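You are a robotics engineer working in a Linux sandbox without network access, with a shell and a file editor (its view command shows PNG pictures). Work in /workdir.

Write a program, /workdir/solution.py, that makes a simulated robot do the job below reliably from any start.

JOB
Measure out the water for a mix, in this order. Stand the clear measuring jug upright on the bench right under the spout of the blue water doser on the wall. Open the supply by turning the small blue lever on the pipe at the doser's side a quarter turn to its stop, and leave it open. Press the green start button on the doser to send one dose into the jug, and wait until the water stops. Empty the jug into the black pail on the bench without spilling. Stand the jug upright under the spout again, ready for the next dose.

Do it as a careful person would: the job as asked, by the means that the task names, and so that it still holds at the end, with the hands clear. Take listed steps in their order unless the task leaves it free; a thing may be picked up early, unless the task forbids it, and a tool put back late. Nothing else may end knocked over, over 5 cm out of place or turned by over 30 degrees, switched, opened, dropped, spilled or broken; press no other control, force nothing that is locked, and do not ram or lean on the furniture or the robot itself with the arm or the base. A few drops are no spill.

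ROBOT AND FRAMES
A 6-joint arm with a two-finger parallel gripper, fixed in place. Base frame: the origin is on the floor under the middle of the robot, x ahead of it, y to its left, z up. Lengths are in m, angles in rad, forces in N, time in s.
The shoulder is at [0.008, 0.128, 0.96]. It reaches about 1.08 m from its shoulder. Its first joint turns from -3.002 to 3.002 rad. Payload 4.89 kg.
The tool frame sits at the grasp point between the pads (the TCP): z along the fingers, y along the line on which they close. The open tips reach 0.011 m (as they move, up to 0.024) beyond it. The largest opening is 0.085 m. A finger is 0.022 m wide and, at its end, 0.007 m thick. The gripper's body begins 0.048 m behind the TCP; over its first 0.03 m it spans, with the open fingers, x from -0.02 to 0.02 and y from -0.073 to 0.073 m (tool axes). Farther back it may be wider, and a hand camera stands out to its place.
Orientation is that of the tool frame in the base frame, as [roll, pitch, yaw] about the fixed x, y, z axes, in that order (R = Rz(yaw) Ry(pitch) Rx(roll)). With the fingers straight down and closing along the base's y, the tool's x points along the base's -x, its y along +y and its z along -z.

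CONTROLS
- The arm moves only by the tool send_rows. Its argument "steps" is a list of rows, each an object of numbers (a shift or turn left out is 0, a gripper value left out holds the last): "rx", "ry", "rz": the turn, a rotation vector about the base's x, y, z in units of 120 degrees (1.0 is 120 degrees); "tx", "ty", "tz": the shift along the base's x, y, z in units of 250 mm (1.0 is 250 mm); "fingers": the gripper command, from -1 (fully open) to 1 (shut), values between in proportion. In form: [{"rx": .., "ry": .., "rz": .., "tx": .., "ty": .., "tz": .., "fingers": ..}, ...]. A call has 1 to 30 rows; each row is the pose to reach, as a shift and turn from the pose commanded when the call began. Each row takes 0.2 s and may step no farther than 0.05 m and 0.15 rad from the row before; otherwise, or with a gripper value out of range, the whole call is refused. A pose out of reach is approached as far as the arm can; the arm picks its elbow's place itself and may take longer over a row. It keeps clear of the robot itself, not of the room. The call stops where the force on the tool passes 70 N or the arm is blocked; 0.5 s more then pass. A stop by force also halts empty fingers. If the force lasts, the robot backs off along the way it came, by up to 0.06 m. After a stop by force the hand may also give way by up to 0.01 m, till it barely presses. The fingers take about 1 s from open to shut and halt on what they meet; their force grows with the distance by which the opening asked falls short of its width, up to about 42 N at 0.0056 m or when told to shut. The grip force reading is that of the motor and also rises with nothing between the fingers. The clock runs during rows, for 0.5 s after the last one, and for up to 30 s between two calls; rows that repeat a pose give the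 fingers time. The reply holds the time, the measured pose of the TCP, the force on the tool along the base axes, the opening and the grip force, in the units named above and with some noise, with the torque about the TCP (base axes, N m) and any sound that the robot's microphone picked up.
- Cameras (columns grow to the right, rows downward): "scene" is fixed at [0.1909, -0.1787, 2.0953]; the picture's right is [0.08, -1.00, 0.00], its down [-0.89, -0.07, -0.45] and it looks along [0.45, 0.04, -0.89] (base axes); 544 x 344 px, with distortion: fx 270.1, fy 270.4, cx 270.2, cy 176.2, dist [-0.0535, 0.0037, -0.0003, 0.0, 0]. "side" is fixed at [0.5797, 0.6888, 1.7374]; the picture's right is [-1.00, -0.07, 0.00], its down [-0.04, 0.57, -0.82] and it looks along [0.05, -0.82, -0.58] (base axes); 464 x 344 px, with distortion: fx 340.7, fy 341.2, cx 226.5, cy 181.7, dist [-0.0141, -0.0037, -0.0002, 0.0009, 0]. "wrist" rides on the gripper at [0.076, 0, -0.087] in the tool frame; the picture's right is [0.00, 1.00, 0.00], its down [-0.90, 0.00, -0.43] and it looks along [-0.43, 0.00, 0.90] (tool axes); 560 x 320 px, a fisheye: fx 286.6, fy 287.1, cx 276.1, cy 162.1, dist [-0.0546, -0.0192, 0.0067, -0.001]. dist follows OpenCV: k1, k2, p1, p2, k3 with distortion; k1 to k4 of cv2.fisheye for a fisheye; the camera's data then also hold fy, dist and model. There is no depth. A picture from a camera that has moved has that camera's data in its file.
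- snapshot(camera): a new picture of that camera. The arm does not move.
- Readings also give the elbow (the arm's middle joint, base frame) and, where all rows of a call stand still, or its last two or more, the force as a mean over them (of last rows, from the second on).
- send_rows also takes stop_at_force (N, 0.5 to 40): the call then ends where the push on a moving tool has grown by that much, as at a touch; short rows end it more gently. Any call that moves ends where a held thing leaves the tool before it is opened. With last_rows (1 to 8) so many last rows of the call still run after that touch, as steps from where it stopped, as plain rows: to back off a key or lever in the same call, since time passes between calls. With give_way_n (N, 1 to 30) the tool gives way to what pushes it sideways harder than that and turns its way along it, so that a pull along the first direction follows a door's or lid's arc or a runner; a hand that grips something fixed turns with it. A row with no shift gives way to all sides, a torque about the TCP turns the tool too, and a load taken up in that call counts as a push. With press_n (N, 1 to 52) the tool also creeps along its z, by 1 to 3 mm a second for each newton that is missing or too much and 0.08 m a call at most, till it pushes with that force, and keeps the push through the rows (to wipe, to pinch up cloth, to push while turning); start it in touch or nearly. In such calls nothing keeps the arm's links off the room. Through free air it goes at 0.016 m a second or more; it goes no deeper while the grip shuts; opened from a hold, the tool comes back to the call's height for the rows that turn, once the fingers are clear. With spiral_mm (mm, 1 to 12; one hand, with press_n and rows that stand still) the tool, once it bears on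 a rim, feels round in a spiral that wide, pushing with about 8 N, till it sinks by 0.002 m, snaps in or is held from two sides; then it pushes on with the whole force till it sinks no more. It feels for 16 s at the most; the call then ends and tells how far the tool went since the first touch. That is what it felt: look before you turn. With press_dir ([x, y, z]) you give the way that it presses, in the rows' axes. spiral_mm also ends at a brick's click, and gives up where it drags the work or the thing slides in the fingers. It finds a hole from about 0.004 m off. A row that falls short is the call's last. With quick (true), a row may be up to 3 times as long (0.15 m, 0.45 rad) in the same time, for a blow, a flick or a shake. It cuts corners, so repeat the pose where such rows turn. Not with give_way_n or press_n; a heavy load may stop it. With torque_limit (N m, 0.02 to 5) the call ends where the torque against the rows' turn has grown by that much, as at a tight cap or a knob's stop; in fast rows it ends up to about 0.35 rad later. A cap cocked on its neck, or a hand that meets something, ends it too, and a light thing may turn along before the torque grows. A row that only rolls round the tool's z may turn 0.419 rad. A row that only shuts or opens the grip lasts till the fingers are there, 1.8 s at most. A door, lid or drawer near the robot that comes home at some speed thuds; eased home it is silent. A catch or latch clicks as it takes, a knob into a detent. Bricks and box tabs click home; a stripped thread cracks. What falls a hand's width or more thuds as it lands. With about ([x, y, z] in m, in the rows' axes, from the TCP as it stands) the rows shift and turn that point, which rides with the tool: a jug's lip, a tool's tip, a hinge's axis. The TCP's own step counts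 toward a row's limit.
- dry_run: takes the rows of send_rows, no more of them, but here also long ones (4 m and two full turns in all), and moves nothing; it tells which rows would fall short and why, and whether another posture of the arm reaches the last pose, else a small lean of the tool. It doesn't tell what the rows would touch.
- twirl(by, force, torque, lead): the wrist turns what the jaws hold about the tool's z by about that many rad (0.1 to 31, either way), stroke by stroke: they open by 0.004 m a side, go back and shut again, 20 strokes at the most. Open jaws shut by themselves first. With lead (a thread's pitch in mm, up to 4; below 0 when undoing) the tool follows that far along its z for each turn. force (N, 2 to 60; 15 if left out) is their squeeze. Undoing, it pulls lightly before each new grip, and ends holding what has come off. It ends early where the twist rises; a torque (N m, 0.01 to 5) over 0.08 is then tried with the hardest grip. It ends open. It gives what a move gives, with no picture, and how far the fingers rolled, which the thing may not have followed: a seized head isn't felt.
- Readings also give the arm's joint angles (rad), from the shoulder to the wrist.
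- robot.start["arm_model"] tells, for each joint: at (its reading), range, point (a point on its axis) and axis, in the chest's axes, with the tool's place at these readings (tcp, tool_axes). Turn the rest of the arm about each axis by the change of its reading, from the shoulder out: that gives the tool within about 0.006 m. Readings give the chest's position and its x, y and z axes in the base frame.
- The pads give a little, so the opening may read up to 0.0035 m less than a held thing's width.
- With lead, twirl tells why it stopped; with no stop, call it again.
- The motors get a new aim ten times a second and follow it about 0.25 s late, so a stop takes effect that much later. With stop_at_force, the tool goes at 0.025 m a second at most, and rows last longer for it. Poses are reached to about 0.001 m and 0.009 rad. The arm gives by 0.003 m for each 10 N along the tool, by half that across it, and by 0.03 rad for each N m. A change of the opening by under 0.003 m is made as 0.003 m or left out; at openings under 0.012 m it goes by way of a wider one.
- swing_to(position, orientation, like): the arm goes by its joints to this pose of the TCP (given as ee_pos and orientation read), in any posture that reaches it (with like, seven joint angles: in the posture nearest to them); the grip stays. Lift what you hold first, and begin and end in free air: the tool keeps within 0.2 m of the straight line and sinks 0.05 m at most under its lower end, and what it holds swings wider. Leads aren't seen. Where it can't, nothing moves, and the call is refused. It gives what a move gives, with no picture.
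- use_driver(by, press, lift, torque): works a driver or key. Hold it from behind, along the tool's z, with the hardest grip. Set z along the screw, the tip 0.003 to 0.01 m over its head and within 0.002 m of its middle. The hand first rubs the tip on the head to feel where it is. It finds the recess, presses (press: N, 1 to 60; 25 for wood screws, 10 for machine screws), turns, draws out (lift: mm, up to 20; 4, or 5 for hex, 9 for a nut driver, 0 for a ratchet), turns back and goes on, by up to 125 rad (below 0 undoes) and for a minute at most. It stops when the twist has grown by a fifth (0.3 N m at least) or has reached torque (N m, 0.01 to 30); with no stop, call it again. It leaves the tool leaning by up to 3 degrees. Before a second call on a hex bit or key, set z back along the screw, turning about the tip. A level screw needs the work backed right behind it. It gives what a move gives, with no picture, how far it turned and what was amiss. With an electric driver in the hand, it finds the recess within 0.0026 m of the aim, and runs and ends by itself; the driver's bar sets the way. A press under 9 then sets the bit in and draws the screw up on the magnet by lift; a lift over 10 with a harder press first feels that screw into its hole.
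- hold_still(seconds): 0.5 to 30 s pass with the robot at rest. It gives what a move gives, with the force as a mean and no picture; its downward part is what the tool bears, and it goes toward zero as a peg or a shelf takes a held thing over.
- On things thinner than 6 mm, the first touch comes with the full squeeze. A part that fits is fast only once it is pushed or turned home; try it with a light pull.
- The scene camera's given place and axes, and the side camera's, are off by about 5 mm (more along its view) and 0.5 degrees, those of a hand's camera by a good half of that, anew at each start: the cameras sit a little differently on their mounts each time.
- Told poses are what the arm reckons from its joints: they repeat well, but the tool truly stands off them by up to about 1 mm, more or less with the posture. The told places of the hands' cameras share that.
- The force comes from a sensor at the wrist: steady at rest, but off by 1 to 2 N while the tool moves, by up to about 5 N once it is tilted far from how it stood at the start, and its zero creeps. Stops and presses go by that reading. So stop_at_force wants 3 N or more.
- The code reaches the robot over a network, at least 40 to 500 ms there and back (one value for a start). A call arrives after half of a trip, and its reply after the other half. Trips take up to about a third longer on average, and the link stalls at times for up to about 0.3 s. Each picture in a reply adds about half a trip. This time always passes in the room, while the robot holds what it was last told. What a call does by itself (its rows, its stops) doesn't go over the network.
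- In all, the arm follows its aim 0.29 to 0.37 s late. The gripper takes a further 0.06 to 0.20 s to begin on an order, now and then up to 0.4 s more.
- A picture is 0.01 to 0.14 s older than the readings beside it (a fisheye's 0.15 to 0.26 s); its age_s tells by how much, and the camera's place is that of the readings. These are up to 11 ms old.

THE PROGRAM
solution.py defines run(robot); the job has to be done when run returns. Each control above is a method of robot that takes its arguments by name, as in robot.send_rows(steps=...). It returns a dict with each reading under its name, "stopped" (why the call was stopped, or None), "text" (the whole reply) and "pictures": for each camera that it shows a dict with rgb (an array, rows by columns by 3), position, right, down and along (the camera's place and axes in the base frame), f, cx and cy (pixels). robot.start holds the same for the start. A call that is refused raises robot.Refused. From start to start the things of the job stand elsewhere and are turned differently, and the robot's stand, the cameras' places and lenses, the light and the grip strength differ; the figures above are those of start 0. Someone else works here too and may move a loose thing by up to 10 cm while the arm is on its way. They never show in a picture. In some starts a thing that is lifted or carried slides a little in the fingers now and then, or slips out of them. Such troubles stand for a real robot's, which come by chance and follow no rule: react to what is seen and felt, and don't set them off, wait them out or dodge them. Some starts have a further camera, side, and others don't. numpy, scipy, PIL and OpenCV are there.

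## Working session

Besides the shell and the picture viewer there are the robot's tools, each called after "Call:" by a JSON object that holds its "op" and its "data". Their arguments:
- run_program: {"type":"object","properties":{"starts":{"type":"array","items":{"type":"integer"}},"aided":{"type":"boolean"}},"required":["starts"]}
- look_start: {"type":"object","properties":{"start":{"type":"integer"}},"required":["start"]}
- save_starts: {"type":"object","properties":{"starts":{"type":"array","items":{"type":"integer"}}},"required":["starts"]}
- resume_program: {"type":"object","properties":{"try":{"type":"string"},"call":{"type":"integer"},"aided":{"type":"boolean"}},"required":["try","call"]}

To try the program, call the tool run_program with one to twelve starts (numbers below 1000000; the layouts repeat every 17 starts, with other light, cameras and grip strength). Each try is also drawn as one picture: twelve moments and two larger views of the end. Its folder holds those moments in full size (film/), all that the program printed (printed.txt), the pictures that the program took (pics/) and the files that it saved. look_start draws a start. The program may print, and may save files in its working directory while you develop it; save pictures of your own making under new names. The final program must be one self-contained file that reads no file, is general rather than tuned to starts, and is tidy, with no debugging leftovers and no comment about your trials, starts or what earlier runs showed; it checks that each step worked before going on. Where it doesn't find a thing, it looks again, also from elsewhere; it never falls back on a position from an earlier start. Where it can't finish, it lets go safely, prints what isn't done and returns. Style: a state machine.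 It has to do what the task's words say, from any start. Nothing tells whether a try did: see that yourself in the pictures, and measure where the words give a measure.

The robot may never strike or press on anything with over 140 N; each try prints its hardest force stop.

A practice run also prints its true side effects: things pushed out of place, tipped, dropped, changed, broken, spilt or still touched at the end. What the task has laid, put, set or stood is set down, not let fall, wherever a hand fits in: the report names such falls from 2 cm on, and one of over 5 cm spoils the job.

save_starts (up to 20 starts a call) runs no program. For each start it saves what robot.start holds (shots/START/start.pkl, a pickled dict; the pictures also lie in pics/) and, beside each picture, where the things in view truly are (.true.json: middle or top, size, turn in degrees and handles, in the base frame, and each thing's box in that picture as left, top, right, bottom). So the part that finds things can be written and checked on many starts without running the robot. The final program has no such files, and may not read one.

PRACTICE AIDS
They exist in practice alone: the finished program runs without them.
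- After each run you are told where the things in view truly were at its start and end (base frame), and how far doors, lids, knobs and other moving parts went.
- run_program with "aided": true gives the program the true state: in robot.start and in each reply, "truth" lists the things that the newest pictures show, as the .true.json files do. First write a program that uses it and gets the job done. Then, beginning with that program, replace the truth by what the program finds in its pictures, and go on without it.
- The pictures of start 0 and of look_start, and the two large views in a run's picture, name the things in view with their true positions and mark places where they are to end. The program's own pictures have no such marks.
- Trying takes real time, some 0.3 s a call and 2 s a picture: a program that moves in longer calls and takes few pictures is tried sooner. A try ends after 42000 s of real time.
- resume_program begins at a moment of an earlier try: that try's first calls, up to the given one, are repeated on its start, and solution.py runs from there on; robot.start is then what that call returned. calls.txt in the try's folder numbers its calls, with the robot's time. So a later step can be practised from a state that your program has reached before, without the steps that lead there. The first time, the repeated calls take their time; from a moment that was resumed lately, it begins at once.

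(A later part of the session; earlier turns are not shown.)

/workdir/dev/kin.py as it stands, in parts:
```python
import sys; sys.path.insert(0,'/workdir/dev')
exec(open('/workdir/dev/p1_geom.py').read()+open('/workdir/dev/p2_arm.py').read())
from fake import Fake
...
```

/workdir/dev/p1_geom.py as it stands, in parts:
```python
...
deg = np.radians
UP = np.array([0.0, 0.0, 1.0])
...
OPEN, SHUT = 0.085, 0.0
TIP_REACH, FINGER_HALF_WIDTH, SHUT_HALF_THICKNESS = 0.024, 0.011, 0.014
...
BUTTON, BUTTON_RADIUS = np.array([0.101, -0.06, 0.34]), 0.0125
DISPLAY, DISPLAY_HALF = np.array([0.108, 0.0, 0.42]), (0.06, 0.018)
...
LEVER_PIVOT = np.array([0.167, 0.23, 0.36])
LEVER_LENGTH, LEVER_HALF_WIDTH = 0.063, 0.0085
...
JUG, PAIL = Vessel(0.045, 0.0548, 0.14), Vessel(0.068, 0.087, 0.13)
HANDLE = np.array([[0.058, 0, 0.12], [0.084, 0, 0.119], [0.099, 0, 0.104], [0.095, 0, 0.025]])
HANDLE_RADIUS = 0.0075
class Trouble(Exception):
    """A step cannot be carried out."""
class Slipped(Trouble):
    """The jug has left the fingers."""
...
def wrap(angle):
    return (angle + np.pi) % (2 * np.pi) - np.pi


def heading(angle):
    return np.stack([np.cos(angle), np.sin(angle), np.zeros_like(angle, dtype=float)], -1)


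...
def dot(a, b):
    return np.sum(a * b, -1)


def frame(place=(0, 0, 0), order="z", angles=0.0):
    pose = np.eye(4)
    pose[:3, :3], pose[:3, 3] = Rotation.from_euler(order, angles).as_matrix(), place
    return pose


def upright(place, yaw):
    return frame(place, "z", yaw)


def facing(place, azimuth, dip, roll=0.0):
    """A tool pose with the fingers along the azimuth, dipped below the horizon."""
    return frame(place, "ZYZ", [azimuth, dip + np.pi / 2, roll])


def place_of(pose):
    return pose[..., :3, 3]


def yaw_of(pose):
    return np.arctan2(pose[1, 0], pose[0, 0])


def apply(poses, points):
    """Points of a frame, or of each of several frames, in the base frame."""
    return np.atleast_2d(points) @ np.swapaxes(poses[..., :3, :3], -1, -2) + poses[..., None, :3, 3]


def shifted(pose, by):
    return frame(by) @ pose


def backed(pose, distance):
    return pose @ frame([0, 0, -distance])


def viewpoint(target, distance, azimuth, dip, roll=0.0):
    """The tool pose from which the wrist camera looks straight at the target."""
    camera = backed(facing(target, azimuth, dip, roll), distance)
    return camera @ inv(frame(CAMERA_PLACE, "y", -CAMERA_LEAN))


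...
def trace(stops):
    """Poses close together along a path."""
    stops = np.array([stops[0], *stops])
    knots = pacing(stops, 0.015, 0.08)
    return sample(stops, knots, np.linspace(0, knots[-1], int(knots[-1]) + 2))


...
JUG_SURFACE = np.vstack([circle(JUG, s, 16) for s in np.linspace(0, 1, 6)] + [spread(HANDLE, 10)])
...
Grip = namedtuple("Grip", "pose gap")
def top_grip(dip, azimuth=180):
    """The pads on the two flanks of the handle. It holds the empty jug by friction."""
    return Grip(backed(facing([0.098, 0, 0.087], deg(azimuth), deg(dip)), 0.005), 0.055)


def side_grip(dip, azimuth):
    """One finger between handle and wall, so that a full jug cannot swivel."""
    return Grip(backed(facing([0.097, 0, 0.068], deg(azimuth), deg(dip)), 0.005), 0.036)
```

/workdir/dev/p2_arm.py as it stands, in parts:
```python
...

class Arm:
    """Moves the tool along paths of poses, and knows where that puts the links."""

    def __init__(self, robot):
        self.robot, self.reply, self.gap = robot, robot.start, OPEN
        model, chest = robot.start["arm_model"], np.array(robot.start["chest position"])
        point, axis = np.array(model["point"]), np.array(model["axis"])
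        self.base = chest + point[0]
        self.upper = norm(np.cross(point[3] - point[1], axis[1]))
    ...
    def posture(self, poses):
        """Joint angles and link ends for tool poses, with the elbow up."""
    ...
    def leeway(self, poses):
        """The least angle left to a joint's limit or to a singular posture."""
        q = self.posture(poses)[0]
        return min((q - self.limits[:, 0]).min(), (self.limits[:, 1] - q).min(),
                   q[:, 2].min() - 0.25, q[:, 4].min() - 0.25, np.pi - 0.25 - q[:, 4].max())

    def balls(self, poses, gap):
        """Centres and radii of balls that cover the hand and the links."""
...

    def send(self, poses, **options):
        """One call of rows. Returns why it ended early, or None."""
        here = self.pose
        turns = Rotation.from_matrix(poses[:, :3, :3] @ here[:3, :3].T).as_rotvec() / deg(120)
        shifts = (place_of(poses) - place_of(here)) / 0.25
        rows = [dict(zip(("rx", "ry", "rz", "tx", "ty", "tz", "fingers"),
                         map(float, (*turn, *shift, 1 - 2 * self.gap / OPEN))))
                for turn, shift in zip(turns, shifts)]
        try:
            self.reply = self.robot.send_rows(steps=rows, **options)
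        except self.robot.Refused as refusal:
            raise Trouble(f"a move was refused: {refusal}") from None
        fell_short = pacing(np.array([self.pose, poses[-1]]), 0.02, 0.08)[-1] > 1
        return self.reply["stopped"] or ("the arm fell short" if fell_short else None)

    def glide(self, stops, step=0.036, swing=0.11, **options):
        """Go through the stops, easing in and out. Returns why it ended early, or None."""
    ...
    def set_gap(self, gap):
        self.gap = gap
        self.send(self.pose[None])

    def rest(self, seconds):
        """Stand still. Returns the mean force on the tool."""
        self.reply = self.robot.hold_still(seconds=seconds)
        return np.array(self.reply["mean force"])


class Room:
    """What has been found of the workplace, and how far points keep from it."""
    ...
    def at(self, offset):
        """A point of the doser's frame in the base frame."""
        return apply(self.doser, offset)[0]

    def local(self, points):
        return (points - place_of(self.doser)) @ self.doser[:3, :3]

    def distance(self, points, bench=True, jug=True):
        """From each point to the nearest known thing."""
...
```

View /workdir/v/m.png

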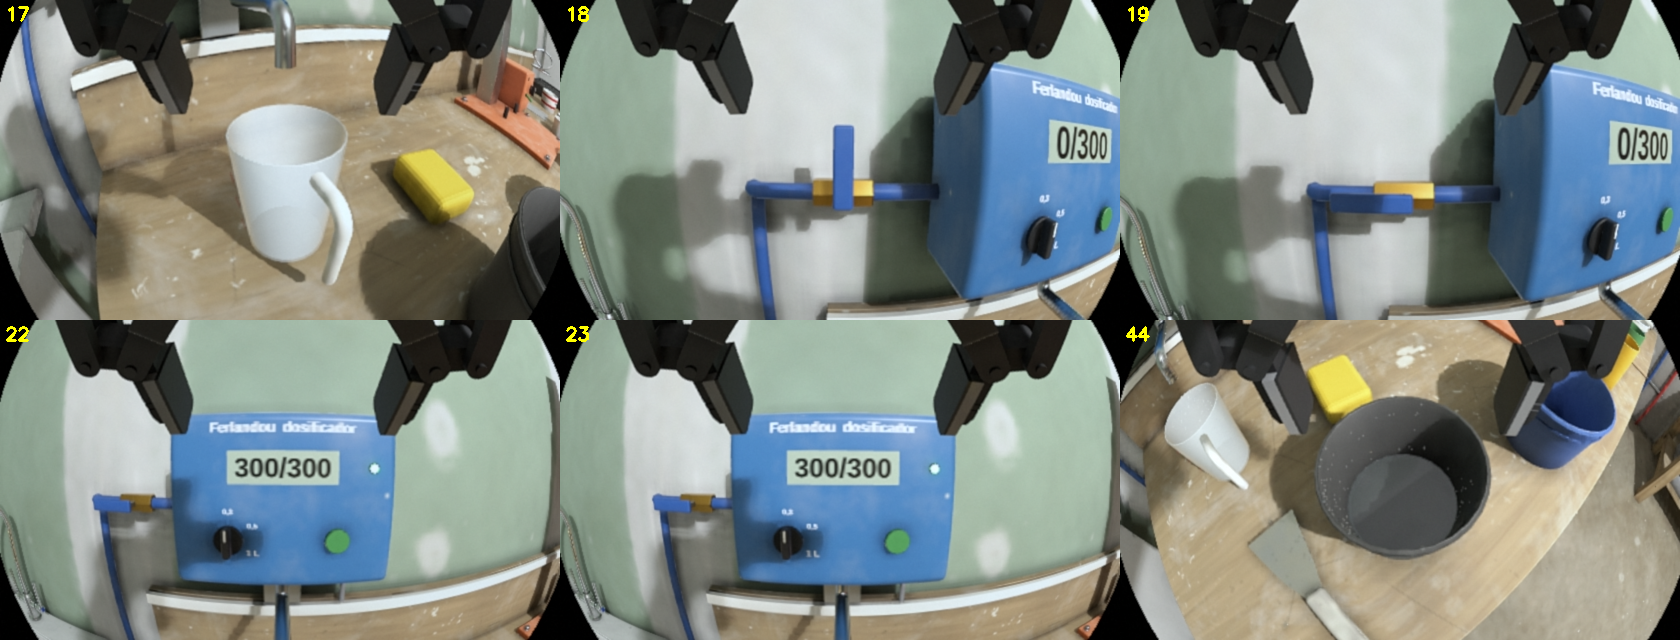

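```bash
cd /workdir/dev && cat > p3_plan.py <<'EOF'


MARGIN, LEAST_MARGIN, LEEWAY = 0.022, 0.003, 0.04


class Planner:
    """Chooses paths that the arm can follow and that keep clear of the room."""

    def __init__(self, arm, room):
        self.arm, self.room = arm, room

    def clearance(self, stops, gap, grip=None, jug=True):
        """The least distance to the room along a path; negative if it can't be followed."""
        poses = trace(stops)
        if self.arm.leeway(poses) < LEEWAY:
            return -1.0
        centres, radii = self.arm.balls(poses, gap)
        least = min((self.room.distance(centres, jug=jug and grip is None) - radii).min(),
                    (self.arm.body_distance(poses, centres[:, :HAND_BALLS]) - radii[:HAND_BALLS]).min())
        if grip is not None:
            points = apply(poses @ inv(grip.pose), JUG_SURFACE)
            least = min(least, self.room.distance(points, bench=False, jug=False).min(),
                        self.arm.body_distance(poses, points).min())
        return least

    def first_clear(self, ways, gap, grip=None):
        """The first way with room to spare, else the clearest one, else None."""
        ends = min(self.clearance([ways[0][i]], gap, grip) for i in (0, -1))
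        best, most = None, min(LEAST_MARGIN, self.clearance(ways[0][:1], gap, grip) - 0.002)
        for way in ways:
            room = self.clearance(way, gap, grip)
            if room > max(most, -0.5):
                best, most = way, room
                if room >= min(MARGIN, ends - 0.002):
                    break
        return best

    def free_way(self, goal, gap):
        """A way for the empty hand."""
        start = self.arm.pose
        top = max(start[2, 3], goal[2, 3])
        ways = [[start, goal]]
        ways += [[start, *(shifted(p, (top + extra - p[2, 3]) * UP) for p in (start, goal)), goal]
                 for extra in (0.0, 0.06)]
        if self.room.doser is not None:
            for back, height in ((0.12, 0.28), (0.2, 0.33), (0.27, 0.42)):
                hubs = []
                for pose in (start, goal):
                    x, y, z = self.room.local(place_of(pose))
                    hub = self.room.at([min(x, -back), y, max(z, height)])
                    hubs.append(shifted(pose, hub - place_of(pose)))
                middle = self.room.at([-back, 0, height + 0.03])
                ways.append([start, *hubs, goal])
                ways += [[start, hubs[0], facing(middle, self.arm.bearing(middle), deg(dip)), hubs[1], goal]
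                         for dip in (85, 60)]
        return self.first_clear(ways, gap)

    def carry_way(self, grip, goal):
        """A way that takes the jug, upright, to the goal."""
        held = self.arm.pose @ inv(grip.pose)
        start, end = place_of(held), place_of(goal)
        low, high = start[2], self.room.at([0, 0, PAIL.height + 0.04])[2]
        spots = [start, end] + [self.room.at([x, y, 0]) for x, y in product(
            (-0.11, -0.18, -0.26, -0.34), (0.16, 0.08, 0.0, -0.1, -0.2))]
        options = []
        for laps, spot in product((0, -1, 1), spots):
            yaws = yaw_of(held), yaw_of(held) + wrap(yaw_of(goal) - yaw_of(held)) + 2 * np.pi * laps
            if abs(yaws[1] - yaws[0]) < 1.7 * np.pi:
                first, last = np.r_[start, yaws[0]], np.r_[end, yaws[1]]
                options.append([first, last])
                options.append([first, np.r_[spot[:2], low, yaws[0]], np.r_[spot[:2], end[2], yaws[1]], last])
                options.append([first, np.r_[spot[:2], low, yaws[0]], np.r_[spot[:2], high, yaws[0]],
                                np.r_[spot[:2], high, yaws[1]], np.r_[end[:2], high, yaws[1]], last])
                options.append([first, np.r_[start[:2], high, yaws[0]], np.r_[spot[:2], high, yaws[0]],
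                                np.r_[spot[:2], high, yaws[1]], np.r_[spot[:2], end[2], yaws[1]], last])
        options = {np.round(o, 4).tobytes(): np.array(o) for o in options}.values()
        options = sorted(options, key=lambda o: norm(np.diff(o, axis=0) * [1, 1, 3, 0.1], axis=1).sum())
        ways = [[upright(p[:3], p[3]) @ grip.pose for a, b in zip(o, o[1:])
                 for p in np.linspace(a, b, int(abs(b[3] - a[3]) / 0.15) + 2)] for o in options]
        return self.first_clear(ways, self.arm.reply["finger_gap"], grip)

    def pour_path(self, grip, azimuth):
        """Tool poses that tip the jug toward the azimuth, the lip sinking over the pail."""
        poses = []
        for tilt in range(0, 106, 5):
            over = np.interp(tilt, [0, 30, 60, 90], [0.165, 0.125, 0.06, 0.025])
            short = np.interp(tilt, [0, 60, 100], [0.05, 0.02, 0.005])
            lip = place_of(self.room.pail) + (PAIL.height + over) * UP - short * heading(azimuth)
            tipped = frame(lip, "ZY", [azimuth + np.pi, -deg(tilt)])
            poses.append(tipped @ frame([JUG.rim, 0, -JUG.height]) @ grip.pose)
        return np.array(poses)

    def pour_paths(self, grip):
        """The ways to pour, the easiest first."""
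        now = yaw_of(self.arm.pose @ inv(grip.pose)) + np.pi
        rated = []
        for azimuth in deg(np.arange(-180, 180, 6)):
            path = self.pour_path(grip, azimuth)
            if self.clearance(path, self.arm.reply["finger_gap"], grip) > MARGIN / 2:
                rated.append((0.12 * abs(wrap(azimuth - now)) - min(self.arm.leeway(path), 0.4), path))
        return [path for _, path in sorted(rated, key=lambda pair: pair[0])]

    def grasp(self, grips, reach):
        """The first grip that the hand can get to, and the tool's pose for it."""
        best, most = None, 0.0
        for grip in grips:
            for skew in (0, -0.07, 0.07, -0.14, 0.14):
                bar = frame(HANDLE[2])
                pose = self.room.jug @ bar @ frame(angles=skew) @ inv(bar) @ grip.pose
                room = self.clearance([backed(pose, reach), pose], grip.gap, jug=False)
                if room > -1:
                    break
            if room > most:
                best, most = (Grip(inv(self.room.jug) @ pose, grip.gap), pose), room + 0.003
                if room > MARGIN / 2:
                    break
        return best
EOF
python3 - <<'EOF'
s=open('/workdir/dev/p2_arm.py').read()
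s=s.replace('''class Arm:''','''HAND_BALLS = 17


class Arm:''')
s=s.replace('''    def send(self, poses''','''    def body_distance(self, poses, points):
        """From points that ride on the tool to the robot's column and upper arm."""
        shoulder, elbow = np.moveaxis(self.posture(poses)[1][:, None, :2], 2, 0)
        gaps = []
        for a, b, radius in ((self.base - UP, self.base, 0.085), (shoulder, elbow, 0.07)):
            share = np.clip(dot(points - a, b - a) / dot(b - a, b - a), 0, 1)
            gaps.append(norm(points - a - share[..., None] * (b - a), axis=-1) - radius)
        return np.min(gaps, 0)

    def bearing(self, place):
        """The azimuth at which the wrist is untwisted at this place."""
        return self.posture(facing(place, 0, np.pi / 2)[None])[0][0, 0]

    def send(self, poses''')
open('/workdir/dev/p2_arm.py','w').write(s)
EOF
cat > p4_aided.py <<'EOF'


class Eyes:
    def __init__(self, robot, arm, room):
        self.robot, self.arm, self.room = robot, arm, room
    def look(self, camera="wrist"):
        import sys
        self.robot.tag = sys._getframe(1).f_code.co_name
        self.truth = self.robot.snapshot(camera=camera)["truth"]
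        return self.truth
    def thing(self, name):
        return max([t for t in self.truth if t["name"] == name], key=lambda t: t.get("centre", [0, 0])[1], default=None)
    def spot_doser(self, picture):
        return upright(self.thing("doser stand")["top"], 0)
    def fit_doser(self, pictures):
        return self.spot_doser(None)
    def find_jug(self, pictures, near=None):
        t = self.thing("measuring jug")
        if t is None or t["tilt"] > 5: return None
        yaw = deg(t["yaw"]); c = np.array(t["centre"]) - 0.0272 * heading(yaw)
        return upright([*c[:2], 0.86], yaw)
    def find_pail(self, pictures, near=None):
        t = self.thing("mixing pail")
        return upright([*t["centre"][:2], 0.86], 0) if t else None
    def lever_angle(self, picture):
        return deg(self.thing("doser stop valve")["now"])
    def display(self, picture):
        return self.arm.reply["time"]
    def differs(self, a, b):
        return abs(a - b) > 5
EOF
cat > p5_job.py <<'EOF'


# ---------------------------------------------------------------- the job

CARRY_HEIGHT = 0.03
REACH = 0.1               # how far before a grasp the hand stops for a last look
UNDER_SPOUT = 0.012       # how far the jug may stand from the spout's line
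DOSE_WEIGHT = 1.5         # the least weight that counts as a dose, in N
HANDLE_YAW = deg(80)      # where the handle is left pointing, from the doser's x
TOP_GRIPS = [top_grip(90), top_grip(70), top_grip(55), top_grip(90, 0), top_grip(70, 0)]
SIDE_GRIPS = [side_grip(dip, azimuth) for azimuth, dip in product((-110, 110), (40, 50))]
MOST_STEPS, MOST_SETBACKS = 80, 12


class Job:
    """Each state is a method that does one step, checks it and returns the next state."""

    def __init__(self, robot):
        self.robot, self.arm, self.room = robot, Arm(robot), Room()
        self.planner, self.eyes = Planner(self.arm, self.room), Eyes(robot, self.arm, self.room)
        self.grip = None
        self.supply_open = self.pressed = self.dosed = self.emptied = self.finished = False
        self.blank_display = None
        self.presses = 0

    def run(self):
        state, setbacks = self.find_doser, 0
        for _ in range(MOST_STEPS):
            try:
                print(f"{self.arm.reply['time']:6.1f} s  {state.__name__}")
                state = state()
            except Trouble as trouble:
                print(f"          {trouble}")
                setbacks += 1
                state = self.recover
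            if state is None or setbacks > MOST_SETBACKS:
                break
        if not self.finished:
            self.give_up()

    # -- moves

    def go(self, stops, **options):
        ended = self.arm.glide(stops, **options)
        self.check_hold()
        if ended:
            raise Trouble(f"a move ended early: {ended}")

    def check_hold(self):
        if self.grip is not None and self.arm.reply["finger_gap"] < HANDLE_RADIUS:
            self.grip = None
            raise Slipped("the jug has slipped out of the fingers")

    def travel(self, goals, gap):
        """Take the empty hand to the first of these poses that it can get to."""
        widest = max(gap, self.arm.gap)
        for goal in goals:
            way = self.planner.clearance([goal], gap) > LEAST_MARGIN and self.planner.free_way(goal, widest)
            if way:
                self.arm.gap = gap
                return self.go(way[1:])
        raise Trouble("there is no clear way for the hand")

    def carry(self, goal):
        way = self.planner.carry_way(self.grip, goal)
        if not way:
            raise Trouble("there is no clear way for the jug")
        full = self.dosed and not self.emptied
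        self.go(way[1:], step=0.016 if full else 0.022, swing=0.07 if full else 0.1)

    def look_at(self, target, views, gap=OPEN):
        """A wrist picture from the first possible view: distance, azimuth, dip and roll."""
        wall = yaw_of(self.room.doser)
        self.travel([viewpoint(target, distance, wall + deg(azimuth), *deg(lean))
                     for distance, azimuth, *lean in views], gap)
        return self.eyes.look()

    # -- finding things

    def find_doser(self):
        lookout = self.arm.base + [0.40, -0.08, 0.38]
        if self.arm.pose[2, 2] < -0.9:
            self.travel([facing(lookout, 0, deg(80))], OPEN)
        for azimuth, dip in product((0, -35, 35), (38, 25)):
            self.travel([facing(lookout, deg(azimuth), deg(dip))], OPEN)
            picture = self.eyes.look()
            self.room.doser = self.eyes.spot_doser(picture)
            if self.room.doser is not None:
                return self.measure_doser
        raise Trouble("the doser is not in sight")

    def measure_doser(self):
        panel = self.room.at((DISPLAY + BUTTON * [1, 0, 1]) / 2)
        pictures = [self.look_at(panel, [(0.28, azimuth, dip, roll), (0.3, azimuth / 2, dip, 0)])
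                    for azimuth, dip, roll in ((-25, 5, 40), (0, 5, 0), (15, 25, -40))]
        self.room.doser = self.eyes.fit_doser(pictures)
        if self.room.doser is None:
            raise Trouble("the doser's pictures do not agree")
        return self.survey

    def survey(self):
        """Look over the bench for the pail and the jug."""
        self.room.jug = pail = None
        for x, y, azimuth in ((-0.2, -0.06, 0), (-0.2, 0.08, -30), (-0.22, -0.3, -30), (-0.05, 0, -15)):
            picture = self.look_at(self.room.at([x, y, 0]), [(0.58, azimuth, dip) for dip in (70, 55, 45)])
            self.eyes.look("scene")
            pail = self.eyes.find_pail([picture]) if pail is None else pail
            self.room.pail = self.room.pail if pail is None else pail
            self.room.jug = self.eyes.find_jug([picture]) if self.room.jug is None else self.room.jug
            if self.room.jug is not None and pail is not None:
                return self.check_jug
        raise Trouble("the jug or the pail is not in sight")

    def check_jug(self):
        """Take a close look at the jug, and choose the next step."""
        views = [(0.26, azimuth, dip) for dip in (65, 50, 35) for azimuth in (-20, 10, -45)]
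        picture = self.look_at(place_of(self.room.jug) + 0.1 * UP, views)
        jug = self.eyes.find_jug([picture], self.room.jug)
        if jug is None:
            return self.survey
        moved, self.room.jug = norm(place_of(jug) - place_of(self.room.jug)), jug
        if moved > 0.04:
            return self.check_jug
        if self.dosed and not self.emptied:
            return self.lift_full_jug
        if norm(self.room.local(place_of(jug))[:2]) > UNDER_SPOUT:
            return self.place_jug
        if self.emptied:
            return self.finish
        return self.dose if self.supply_open else self.open_supply

    # -- handling the jug

    def take_jug(self, grips):
        """Grip the handle and lift. Returns the weight, or None if the jug has been moved."""
        arm, room = self.arm, self.room
        for back in (REACH, REACH, 0.04, 0.0):
            choice = self.planner.grasp(grips, REACH)
            if choice is None:
                raise Trouble("the hand cannot get at the jug's handle")
            grip, pose = choice
            grips = [grip]
            if back == REACH:
                self.travel([backed(pose, back)], grip.gap)
            elif arm.glide([backed(pose, back)], step=0.005, stop_at_force=5):
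                self.go([backed(pose, REACH)], step=0.015)
                return None
            jug = self.eyes.find_jug([self.eyes.look()], room.jug)
            if jug is None or norm(apply(jug, HANDLE[2]) - apply(room.jug, HANDLE[2])) > 0.02:
                self.go([backed(pose, REACH)], step=0.015)
                room.jug = room.jug if jug is None else jug
                return None
            room.jug = jug
        arm.set_gap(SHUT)
        unloaded = arm.rest(0.6)
        if not HANDLE_RADIUS < arm.reply["finger_gap"] < 3 * HANDLE_RADIUS:
            self.let_go(grip)
            return None
        self.grip = grip
        self.eyes.look()
        self.go([shifted(pose, CARRY_HEIGHT * UP)], step=0.006)
        weight = (unloaded - arm.rest(0.8))[2]
        self.check_hold()
        self.eyes.look()
        return weight

    def set_down(self):
        """Lower the jug where it is until the bench takes it, and let go."""
        arm, grip = self.arm, self.grip
        sink = self.room.local(place_of(arm.pose @ inv(grip.pose)))[2]
        self.eyes.look()
        touched = arm.glide([shifted(arm.pose, -(sink + 0.012) * UP)], step=0.003, stop_at_force=4)
        self.check_hold()
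        if not touched:
            raise Trouble("the jug has not met the bench")
        self.let_go(grip)

    def let_go(self, grip):
        jug = self.arm.pose @ inv(grip.pose)
        self.room.jug = upright([*place_of(jug)[:2], self.room.doser[2, 3]], yaw_of(jug))
        self.grip = None
        self.arm.set_gap(grip.gap)
        self.go([backed(self.arm.pose, REACH)], step=0.015)

    def spout_pose(self, yaw):
        return self.room.doser @ upright(CARRY_HEIGHT * UP, yaw)

    def place_jug(self):
        """Stand the empty jug under the spout."""
        if self.take_jug(TOP_GRIPS) is None:
            return self.check_jug
        yaws = sorted(deg(np.arange(-180, 180, 10)), key=lambda yaw: abs(wrap(yaw - HANDLE_YAW)))
        for yaw in yaws:
            over = self.spout_pose(yaw) @ self.grip.pose
            column = [backed(over, REACH), over, shifted(over, -CARRY_HEIGHT * UP)]
            if self.planner.clearance(column, self.grip.gap, jug=False) > MARGIN / 2:
                break
        self.carry(self.spout_pose(yaw))
        self.set_down()
        return self.check_jug

    def lift_full_jug(self):
        weight = self.take_jug(SIDE_GRIPS)
        print("weight", weight)
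        if weight is None:
            return self.check_jug
        return self.pour

    def pail_moved(self):
        """Look for the pail again, and tell whether it has been moved."""
        pail = self.eyes.find_pail([self.eyes.look(), self.eyes.look("scene")], self.room.pail)
        if pail is None:
            raise Trouble("the pail is not in sight")
        moved, self.room.pail = norm(place_of(pail) - place_of(self.room.pail)) > 0.012, pail
        return moved

    def pour(self):
        arm, grip = self.arm, self.grip
        self.pail_moved()
        for path in self.planner.pour_paths(grip):
            if self.planner.carry_way(grip, path[0] @ inv(grip.pose)):
                break
        else:
            raise Trouble("there is no way to pour into the pail")
        self.carry(path[0] @ inv(grip.pose))
        if self.pail_moved():
            return self.pour
        full = arm.rest(0.8)
        self.go(path[1:9], step=0.015, swing=0.05)
        if self.pail_moved():
            self.go(path[8::-1], step=0.015, swing=0.05)
            return self.pour
        self.go(path[9:], swing=0.02)
        arm.rest(1.5)
        self.emptied = True
        self.pail_moved()
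        self.go(path[::-1], swing=0.08)
        print("poured", arm.rest(0.8) - full)
        self.pail_moved()
        return self.return_jug

    def return_jug(self):
        self.carry(self.spout_pose(HANDLE_YAW))
        self.set_down()
        return self.check_jug

    # -- working the doser

    def lever_finger(self, angle, out=0.0):
        """The shut fingertips against the lever's flank, with the lever at this angle."""
        spoke, ahead = np.array([0, np.sin(angle), np.cos(angle)]), np.array([0, np.cos(angle), -np.sin(angle)])
        behind = LEVER_HALF_WIDTH + SHUT_HALF_THICKNESS * abs(ahead[1]) + 0.012 * abs(ahead[2])
        place = LEVER_PIVOT + 0.049 * spoke - behind * ahead + [0.003 - out, 0, 0]
        return backed(self.room.doser @ facing(place, 0, deg(15)), 0.012)

    def see_lever(self):
        picture = self.look_at(self.room.at(LEVER_PIVOT + [0, 0.02, 0.02]), [(0.22, 0, 25), (0.24, 0, 5)])
        return self.eyes.lever_angle(picture)

    def open_supply(self):
        arm = self.arm
        angle = self.see_lever()
        start = min(angle, deg(70)) - deg(14)
        self.travel([self.lever_finger(start, REACH)], SHUT)
        if arm.glide([self.lever_finger(start)], step=0.005, stop_at_force=8):
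            self.go([self.lever_finger(start, REACH)], step=0.02)
            return self.measure_doser
        for angle in np.linspace(start, deg(85), int((deg(85) - start) / deg(17)) + 2)[1:]:
            self.go([self.lever_finger(angle - deg(7)), self.lever_finger(angle)], step=0.003)
        at_stop = arm.glide([shifted(arm.pose, -0.035 * UP)], step=0.002, stop_at_force=14)
        print("lever", at_stop, self.room.local(place_of(arm.pose)) - LEVER_PIVOT, arm.reply["wrist_force"])
        clear = shifted(arm.pose, 0.025 * UP)
        self.go([clear], step=0.01)
        self.go([shifted(clear, -REACH * self.room.doser[:3, 0])], step=0.025)
        self.supply_open = self.see_lever() > deg(82) and bool(at_stop)
        if not self.supply_open:
            raise Trouble("the lever is not at its stop")
        return self.check_jug

    def see_display(self):
        return self.eyes.display(self.look_at(self.room.at(DISPLAY), [(0.26, 0, 5), (0.3, 0, 15)]))

    def button_finger(self, depth):
        pose = self.room.doser @ facing(BUTTON + [depth, 0, 0], 0, deg(25))
        return pose @ frame([FINGER_HALF_WIDTH, 0, -TIP_REACH])

    def dose(self):
        arm = self.arm
        self.blank_display = self.see_display()
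        self.travel([self.button_finger(-0.06)], SHUT)
        self.eyes.look(), self.eyes.look("scene")
        self.go([self.button_finger(-0.012)], step=0.02)
        self.pressed = True
        arm.glide([self.button_finger(0.025)], step=0.003, stop_at_force=12 + 12 * self.presses)
        print("press", arm.reply.get("heard"), arm.reply["wrist_force"])
        self.presses += 1
        self.go([self.button_finger(-0.06)], step=0.02)
        return self.await_dose

    def await_dose(self):
        shown = self.see_display()
        for _ in range(30):
            self.arm.rest(2.0)
            before, shown = shown, self.eyes.display(self.eyes.look())
            if not self.eyes.differs(before, shown):
                break
        self.dosed = self.eyes.differs(self.blank_display, shown)
        self.pressed = self.dosed
        if not self.dosed:
            raise Trouble("the doser has not started")
        return self.check_jug

    # -- ending

    def finish(self):
        self.look_at(place_of(self.room.pail) + 0.1 * UP, [(0.3, -40, 65), (0.35, -20, 50)])
        self.finished = True
        print("Done: the dose is in the pail and the jug stands under the spout.")

    def recover(self):
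        self.eyes.look(), self.eyes.look("scene")
        if self.grip is not None:
            return None
        self.arm.set_gap(0.04)
        self.go([backed(self.arm.pose, REACH)], step=0.015)
        return self.survey

    def give_up(self):
        print("not done")


def run(robot):
    Job(robot).run()
EOF
cat > logger.py <<'EOF'


import pickle as _pickle, traceback as _tb, sys as _sys
class _Logger:
    def __init__(self, robot):
        self._r = robot; self.start = robot.start; self.Refused = robot.Refused; self.log = []; self.tag = ""; self.last = robot.start; self.calls = []
    def __getattr__(self, name):
        f = getattr(self._r, name)
        def call(**kw):
            r = f(**kw)
            st, fr = [], _sys._getframe(1)
            while fr and fr.f_code.co_name != "run": st.append(fr.f_code.co_name); fr = fr.f_back
            tag = "/".join(s for s in st[::-1] if s not in ("look", "look_at", "send", "glide", "go", "<listcomp>"))
            if name == "snapshot":
                self.log.append(dict(tag=tag, cam=kw["camera"], pic=r["pictures"][kw["camera"]], truth=r.get("truth"), reply={k: v for k, v in self.last.items() if k != "pictures"}, call=len(self.calls) + 1))
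            elif name != "dry_run":
                self.last = r
            self.calls.append((name, dict({k: v for k, v in r.items() if k != "pictures"}, tag=tag)))
            return r
        return call
_run = run
def run(robot):
    np.set_printoptions(precision=4, suppress=True, linewidth=170)
    lg = _Logger(robot); out = _sys.stdout; _sys.stdout = open("out.txt", "w")
    try:
        _run(lg)
    except Exception:
        print(_tb.format_exc())
    finally:
        _sys.stdout.close(); _sys.stdout = out
        _pickle.dump(lg.log, open("log.pkl", "wb")); _pickle.dump((robot.start, lg.calls), open("calls.pkl", "wb"))
        print(open("out.txt").read()[-90:])
EOF
cat > fake.py <<'EOF'
import pickle, json, glob, numpy as np
from scipy.spatial.transform import Rotation
class Fake:
    """kinematic stand-in with a jug that follows the fingers"""
    class Refused(Exception): pass
    def __init__(s, i):
        s.start = pickle.load(open(f'/workdir/shots/{i}/start.pkl', 'rb'))
        T = {}
        for f in glob.glob(f'/workdir/shots/{i}/pics/*.true.json'):
            for t in json.load(open(f))['things']:
                if t['name'] == 'mixing pail' and t['name'] in T and T[t['name']]['centre'][1] > t['centre'][1]: continue
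                T[t['name']] = t
        s.T = T; s.start['truth'] = list(T.values()); s.r = dict(s.start); s.tag = ''; s.held = None; s.n = 0; s.load = 0
    def tool(s):
        M = np.eye(4); M[:3, :3] = Rotation.from_euler('xyz', s.r['orientation']).as_matrix(); M[:3, 3] = s.r['ee_pos']; return M
    def jug(s):
        J = s.T['measuring jug']; y = np.radians(J['yaw']); M = np.eye(4); M[:3, :3] = Rotation.from_euler('z', y).as_matrix()
        M[:3, 3] = np.array(J['centre']) - M[:3, :3] @ [.0272, 0, .07]; return M
    def send_rows(s, steps, **kw):
        assert 1 <= len(steps) <= 30; s.n += 1
        a = np.array([[r[k] for k in ('rx', 'ry', 'rz', 'tx', 'ty', 'tz')] for r in steps]); a = np.vstack([np.zeros(6), a])
        R = Rotation.from_rotvec(a[:, :3] * np.radians(120))
        assert np.linalg.norm(np.diff(a[:, 3:], axis=0), axis=1).max() * .25 <= .05
        assert (R[1:] * R[:-1].inv()).magnitude().max() <= .15
        shift = a[-1, 3:] * .25; stopped = None
        if kw.get('stop_at_force') and s.held is not None: shift[2] += .012; stopped = 'touch'
        if kw.get('stop_at_force', 0) > 10: shift *= .4; stopped = 'touch'; s.T['doser stop valve']['now'] = 90
        s.r = dict(s.r, stopped=stopped, ee_pos=list(s.r['ee_pos'] + shift), orientation=list((R[-1] * Rotation.from_euler('xyz', s.r['orientation'])).as_euler('xyz')), time=round(s.r['time'] + .2 * len(steps) + .8, 1))
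        gap = (1 - steps[-1]['fingers']) / 2 * .085
        if gap > .02: s.held = None
        elif s.held is None and np.linalg.norm((s.jug() @ [.097, 0, .08, 1])[:3] - s.r['ee_pos']) < .03: s.held = np.linalg.inv(s.tool()) @ s.jug()
        if s.held is not None:
            M = s.tool() @ s.held; J = s.T['measuring jug']; J['centre'] = list((M @ [.0272, 0, .07, 1])[:3]); J['yaw'] = np.degrees(np.arctan2(M[1, 0], M[0, 0])); gap = .014
        s.r['finger_gap'] = gap
        return s.r
    def hold_still(s, seconds): s.r = dict(s.r, time=s.r['time'] + seconds); return dict(s.r, **{'mean force': [0, 0, 0]})
    def snapshot(s, camera): return s.r
EOF
cat > build.sh <<'EOF'
#!/bin/bash
# build.sh aided|dev|final
cd /workdir/dev
case $1 in
 aided) cat p1_geom.py p2_arm.py p3_plan.py p4_aided.py p5_job.py logger.py > ../solution.py;;
 dev) cat p1_geom.py p2_arm.py p3_plan.py p4_eyes.py p5_job.py logger.py > ../solution.py;;
 final) cat p1_geom.py p2_arm.py p3_plan.py p4_eyes.py p5_job.py > ../solution.py;;
esac
python3 -m py_compile ../solution.py; rm -rf ../__pycache__
EOF
chmod +x build.sh
cat > simall.py <<'EOF'
import sys,io,time,contextlib; sys.path.insert(0,'/workdir/dev')
exec(''.join(open(f'/workdir/dev/{n}.py').read() for n in ('p1_geom','p2_arm','p3_plan','p4_aided','p5_job')))
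from fake import Fake
for i in (map(int,sys.argv[1:]) if sys.argv[1:] else range(17)):
    f=Fake(i); t=time.time(); o=io.StringIO()
    with contextlib.redirect_stdout(o): j=Job(f); j.run()
    L=o.getvalue().splitlines()
    print(i,j.finished,f.r['time'],f.n,round(time.time()-t,1),[l.strip() for l in L if l.startswith('     ') and ' s ' not in l][:3])
    if sys.argv[1:]: print(o.getvalue())
EOF
python3 simall.py
```

```text
0 True 203.9 58 0.4 []
1 True 210.1 59 0.4 []
2 True 196.5 57 0.4 []
3 True 197.3 57 0.4 []
4 False 37.8 13 0.5 ['there is no clear way for the jug']
5 True 201.5 58 0.4 []
6 True 198.3 58 0.4 []
7 True 199.3 58 0.4 []
8 True 197.3 57 0.4 []
9 True 200.5 58 0.4 []
10 True 201.3 57 0.4 []
11 True 199.3 58 0.4 []
12 True 196.7 58 0.5 []
13 True 207.3 59 0.4 []
14 True 213.9 59 0.5 []
15 True 202.1 58 0.4 []
16 True 197.9 57 0.4 []
```

```bash
cd /workdir && cat > /tmp/t3.py <<'EOF'
import sys; sys.path.insert(0,'/workdir/dev')
exec(''.join(open(f'/workdir/dev/{n}.py').read() for n in ('p1_geom','p2_arm','p3_plan','p4_aided','p5_job')))
from fake import Fake
np.set_printoptions(precision=3,suppress=True,linewidth=170)
for i in range(17):
    f=Fake(i); j=Job(f); j.eyes.look(); j.room.doser=j.eyes.spot_doser(0); j.room.pail=j.eyes.find_pail(0); j.room.jug=j.eyes.find_jug(0)
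    print(i,j.room.local(place_of(j.room.jug))[:2],round(np.degrees(yaw_of(j.room.jug))),[round(j.planner.clearance([backed(j.room.jug@g.pose,.1),j.room.jug@g.pose],g.gap,jug=False),3) for g in TOP_GRIPS+SIDE_GRIPS])
for g in TOP_GRIPS+SIDE_GRIPS:
    print([(y,round(c,3)) for y in range(-180,180,20) for over in [j.spout_pose(deg(y))@g.pose] for c in [j.planner.clearance([backed(over,.1),over,shifted(over,-.03*UP)],g.gap,jug=False)] if c>0])
EOF
python3 /tmp/t3.py | sed 's/np.float64//g'
```

```text
0 [-0.333  0.15 ] 76 [(0.043), (0.043), (0.044), (0.043), (0.043), (0.023), (0.026), -1.0, -1.0]
1 [-0.378  0.174] -72 [(0.043), (0.043), (0.044), (0.043), (0.043), (0.023), (0.026), (0.023), (0.026)]
2 [-0.058  0.098] 165 [(0.043), (0.043), (0.044), -1.0, -1.0, (0.023), (0.026), (0.023), (0.026)]
3 [-0.259  0.182] -178 [(0.043), (0.043), (0.003), (0.043), (0.043), (0.023), (0.026), (0.023), (0.026)]
4 [-0.139  0.046] -1 [(0.004), (-0.025), (-0.046), (0.004), (0.025), (0.023), (0.026), (-0.003), (-0.012)]
5 [-0.333  0.045] 55 [(0.043), (0.043), (0.044), (0.043), (0.043), (0.023), (0.026), -1.0, -1.0]
6 [-0.29   0.138] 95 [(0.043), (0.043), (0.044), (0.043), (0.043), -1.0, -1.0, (0.023), (0.026)]
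7 [-0.211  0.168] 167 [(0.043), (0.043), (0.044), (0.043), -1.0, (0.023), (0.026), (0.023), (0.026)]
8 [-0.227  0.139] 63 [(0.043), (0.043), (0.044), (0.043), (0.043), (0.023), (0.026), -1.0, -1.0]
9 [-0.25  0.06] 107 [(0.043), (0.043), (0.044), (0.043), (0.043), (0.023), (0.026), (0.023), (0.026)]
10 [-0.128  0.17 ] -5 [-1.0, -1.0, -1.0, (0.043), (0.043), (0.023), (0.026), (-0.043), (-0.043)]
11 [-0.082  0.097] 65 [(0.043), (0.043), (0.044), (0.043), (0.043), (0.023), (0.026), -1.0, -1.0]
12 [-0.231  0.152] 131 [(0.043), (0.043), (0.044), (0.043), (0.043), -1.0, -1.0, (0.023), (0.026)]
13 [-0.207  0.207] -85 [(0.043), (0.043), (0.044), (0.043), (0.043), -1.0, -1.0, (0.023), (0.026)]
14 [-0.354  0.178] -38 [(0.043), -1.0, -1.0, (0.043), (0.043), (0.023), (0.026), (0.023), (0.026)]
15 [-0.193  0.127] -155 [(0.043), (0.043), (0.044), (0.043), (0.043), (0.023), (0.026), (0.023), (0.026)]
16 [-0.111  0.143] -147 [(0.043), (0.043), (0.044), (0.043), (0.043), (0.023), (0.026), (0.023), (0.026)]
[(-180, (0.023)), (-160, (0.021)), (-140, (0.019)), (-120, (0.019)), (-100, (0.022)), (-80, (0.022)), (80, (0.018)), (100, (0.022)), (120, (0.019)), (140, (0.019)), (160, (0.021))]
[(-180, (0.043)), (-160, (0.043)), (-140, (0.043)), (-120, (0.043)), (-100, (0.043)), (-80, (0.018)), (80, (0.018)), (100, (0.043)), (120, (0.043)), (140, (0.043)), (160, (0.043))]
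[(-180, (0.044)), (-160, (0.044)), (-140, (0.044)), (-120, (0.044)), (-100, (0.044)), (80, (0.043)), (100, (0.044)), (120, (0.044)), (140, (0.044)), (160, (0.044))]
[]
[]
[(-180, (0.022)), (-160, (0.023)), (-140, (0.023)), (20, (0.017)), (40, (0.023)), (60, (0.023)), (80, (0.023)), (100, (0.023)), (120, (0.023)), (140, (0.023)), (160, (0.023))]
[(-180, (0.026)), (-160, (0.026)), (-140, (0.026)), (40, (0.026)), (60, (0.026)), (80, (0.026)), (100, (0.026)), (120, (0.026)), (140, (0.026)), (160, (0.026))]
[(-180, (0.023)), (-160, (0.023)), (-140, (0.023)), (-120, (0.023)), (-100, (0.023)), (-80, (0.022)), (-60, (0.023)), (-40, (0.023)), (140, (0.023)), (160, (0.023))]
[(-180, (0.026)), (-160, (0.026)), (-140, (0.026)), (-120, (0.026)), (-100, (0.026)), (-80, (0.026)), (-60, (0.026)), (-40, (0.026)), (120, (0.02)), (140, (0.026)), (160, (0.026))]
```

```bash
cd /workdir/dev && python3 - <<'EOF'
s=open('p5_job.py').read()
s=s.replace('''TOP_GRIPS = [top_grip(90), top_grip(70), top_grip(55), top_grip(90, 0), top_grip(70, 0)]
SIDE_GRIPS = [side_grip(dip, azimuth) for azimuth, dip in product((-110, 110), (40, 50))]
''','''SIDE_GRIPS = [side_grip(dip, azimuth) for azimuth, dip in product((-110, 110), (40, 50))]
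ALL_GRIPS = [top_grip(90), top_grip(70), *SIDE_GRIPS, top_grip(55), top_grip(90, 0), top_grip(70, 0)]
''')
a=s.index('    def spout_pose'); b=s.index('    def lift_full_jug')
s=s[:a]+'''    def take_empty_jug(self):
        return self.check_jug if self.take_jug(ALL_GRIPS) is None else self.stand_jug

    def stand_jug(self):
        """Stand the jug under the spout or, failing that, where it can be gripped anew."""
        grip = self.grip
        for (x, y), turn in product(((0, 0), (-0.2, 0.11), (-0.14, 0.14)), (0, 20, -20, 40, -40, 60)):
            goal = self.room.doser @ upright([x, y, CARRY_HEIGHT], HANDLE_YAW + deg(turn))
            if self.planner.grasp_room(shifted(goal, -CARRY_HEIGHT * UP) @ grip.pose, grip) > MARGIN / 2:
                way = self.planner.carry_way(grip, goal)
                if way:
                    self.carry(way)
                    self.set_down()
                    return self.check_jug
        raise Trouble("there is no clear way for the jug")

'''+s[b:]
a=s.index('    def return_jug'); b=s.index('    # -- working the doser')
s=s[:a]+s[b:]
s=s.replace('return self.return_jug','return self.stand_jug').replace('return self.place_jug','return self.take_empty_jug')
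s=s.replace('''    def carry(self, goal):
        way = self.planner.carry_way(self.grip, goal)
        if not way:
            raise Trouble("there is no clear way for the jug")
''','''    def carry(self, way):
''')
s=s.replace('''            if self.planner.carry_way(grip, path[0] @ inv(grip.pose)):
                break''','''            way = self.planner.carry_way(grip, path[0] @ inv(grip.pose))
            if way:
                break''').replace("self.carry(path[0] @ inv(grip.pose))","self.carry(way)")
s=s.replace('''CARRY_HEIGHT = 0.03
REACH = 0.1               # how far before a grasp the hand stops for a last look
''','').replace("self.planner.grasp(grips, REACH)","self.planner.grasp(grips)")
open('p5_job.py','w').write(s)
s=open('p3_plan.py').read()
s=s.replace('''MARGIN, LEAST_MARGIN, LEEWAY = 0.022, 0.003, 0.04
''','''MARGIN, LEAST_MARGIN, LEEWAY = 0.022, 0.003, 0.04
CARRY_HEIGHT = 0.03
REACH = 0.1  # how far before its work the hand lines up
''')
s=s.replace('''    def grasp(self, grips, reach):''','''    def grasp_room(self, pose, grip):
        """The clearance of the hand as it comes to this pose and lifts."""
        return self.clearance([backed(pose, REACH), pose, shifted(pose, CARRY_HEIGHT * UP)], grip.gap, jug=False)

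    def grasp(self, grips):''').replace("self.clearance([backed(pose, reach), pose], grip.gap, jug=False)","self.grasp_room(pose, grip)")
open('p3_plan.py','w').write(s)
EOF
python3 simall.py && ./build.sh aided
```

```text
0 True 203.9 58 0.4 []
1 True 210.1 59 0.4 []
2 True 196.5 57 0.4 []
3 True 197.3 57 0.5 []
4 True 200.5 58 0.5 []
5 True 201.5 58 0.4 []
6 True 198.3 58 0.5 []
7 True 199.3 58 0.5 []
8 True 197.3 57 0.4 []
9 True 200.5 58 0.5 []
10 True 201.3 57 0.5 []
11 True 199.3 58 0.4 []
12 True 196.7 58 0.5 []
13 True 207.3 59 0.5 []
14 True 213.9 59 0.5 []
15 True 202.1 58 0.5 []
16 True 197.9 57 0.5 []
```

Call:
{"op": "run_program", "data": {"starts": [2,3,4], "aided": true}}

```text
start 2: the program ran to its end; ended at 208 s after 109 calls; force stops 0; side effects: none; picture: runs/008_start2/film.png
truly, at the start (base frame, m): measuring jug middle [0.706, -0.095, 0.93], turned 165.0 degrees; doser stand top [0.79, -0.2, 0.86], turned -90.0 degrees; doser stop valve middle [0.963, 0.03, 1.246], turned to 0.0 degrees (shut 0.0, open 90.0); doser start button middle [0.895, -0.26, 1.2], slid to -0.0 (shut 0.0, open 0.004); mixing pail middle [0.558, -0.463, 0.925], turned -88.0 degrees
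truly, at the end (base frame, m): measuring jug middle [0.795, -0.172, 0.93], turned 81.0 degrees; doser stand top [0.79, -0.2, 0.86], turned -90.0 degrees; doser stop valve middle [0.963, 0.056, 1.22], turned to 90.0 degrees (shut 0.0, open 90.0); doser start button middle [0.895, -0.26, 1.2], slid to -0.0 (shut 0.0, open 0.004); mixing pail middle [0.558, -0.463, 0.925], turned -88.0 degrees; crusted spatula middle [0.532, -0.28, 0.87], turned 2.0 degrees; tiling sponge middle [0.75, -0.42, 0.883]; mixing pail middle [0.501, -0.72, 0.925], turned -104.0 degrees
truly, parts that move: doser stop valve turns from 0 (shut) to 90 (open) degrees: 0 at the start, 0 to 90 on the way, 90 at the end; doser start button slides from 0 (shut) to 4 (open) mm: -0 at the start, -0 to 3.1 on the way, -0 at the end; doser dial turns from 0 (shut) to 120 (open) degrees: 0 at the start, 0 to 0 on the way, 0 at the end; tap spout turns from 0 (shut) to 60 (open) degrees: 0 at the start, 0 to 0 on the way, 0 at the end
ck_jug
 203.5 s  finish
Done: the dose is in the pail and the jug stands under the spout.

start 3: the program ran to its end; ended at 261 s after 129 calls; force stops 0; side effects: none; picture: runs/008_start3/film.png
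truly, at the start (base frame, m): measuring jug middle [0.454, -0.019, 0.93], turned -178.0 degrees; doser stand top [0.74, -0.2, 0.86], turned -90.0 degrees; doser stop valve middle [0.913, 0.03, 1.246], turned to 0.0 degrees (shut 0.0, open 90.0); doser start button middle [0.845, -0.26, 1.2], slid to -0.0 (shut 0.0, open 0.004); mixing pail middle [0.508, -0.376, 0.925], turned -2.0 degrees
truly, at the end (base frame, m): measuring jug middle [0.744, -0.17, 0.93], turned 80.0 degrees; doser stand top [0.74, -0.2, 0.86], turned -90.0 degrees; doser stop valve middle [0.913, 0.056, 1.22], turned to 90.0 degrees (shut 0.0, open 90.0); doser start button middle [0.845, -0.26, 1.2], slid to -0.0 (shut 0.0, open 0.004); mixing pail middle [0.508, -0.376, 0.925], turned -2.0 degrees; crusted spatula middle [0.451, -0.21, 0.87], turned 2.0 degrees; tiling sponge middle [0.7, -0.42, 0.883]; mixing pail middle [0.42, -0.65, 0.925], turned -104.0 degrees; doser dial middle [0.841, -0.14, 1.2], turned to 0.0 degrees (shut 0.0, open 120.0)
truly, parts that move: doser stop valve turns from 0 (shut) to 90 (open) degrees: 0 at the start, 0 to 90 on the way, 90 at the end; doser start button slides from 0 (shut) to 4 (open) mm: -0 at the start, -0 to 3.8 on the way, -0 at the end; doser dial turns from 0 (shut) to 120 (open) degrees: 0 at the start, 0 to 0 on the way, 0 at the end; tap spout turns from 0 (shut) to 60 (open) degrees: 0 at the start, 0 to 0 on the way, 0 at the end
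ck_jug
 256.9 s  finish
Done: the dose is in the pail and the jug stands under the spout.

start 4: the program ran to its end; ended at 252 s after 109 calls; force stops 0; side effects: none; picture: runs/008_start4/film.png
truly, at the start (base frame, m): measuring jug middle [0.578, -0.154, 0.93], turned -1.0 degrees; doser stand top [0.69, -0.2, 0.86], turned -90.0 degrees; doser stop valve middle [0.863, 0.03, 1.246], turned to 0.0 degrees (shut 0.0, open 90.0); doser start button middle [0.795, -0.26, 1.2], slid to -0.0 (shut 0.0, open 0.004); mixing pail middle [0.362, -0.464, 0.925], turned 48.0 degrees
truly, at the end (base frame, m): measuring jug middle [0.695, -0.173, 0.93], turned 80.0 degrees; doser stand top [0.69, -0.2, 0.86], turned -90.0 degrees; doser stop valve middle [0.863, 0.056, 1.22], turned to 90.0 degrees (shut 0.0, open 90.0); doser start button middle [0.795, -0.26, 1.2], slid to -0.0 (shut 0.0, open 0.004); mixing pail middle [0.362, -0.464, 0.925], turned 48.0 degrees; crusted spatula middle [0.43, -0.28, 0.87], turned 2.0 degrees; mixing pail middle [0.399, -0.72, 0.925], turned -104.0 degrees; tiling sponge middle [0.65, -0.42, 0.883]
truly, parts that move: doser stop valve turns from 0 (shut) to 90 (open) degrees: 0 at the start, 0 to 90 on the way, 90 at the end; doser start button slides from 0 (shut) to 4 (open) mm: -0 at the start, -0 to 3.8 on the way, -0 at the end; doser dial turns from 0 (shut) to 120 (open) degrees: 0 at the start, 0 to 0 on the way, 0 at the end; tap spout turns from 0 (shut) to 60 (open) degrees: 0 at the start, 0 to 0 on the way, 0 at the end
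ck_jug
 246.3 s  finish
Done: the dose is in the pail and the jug stands under the spout.
```

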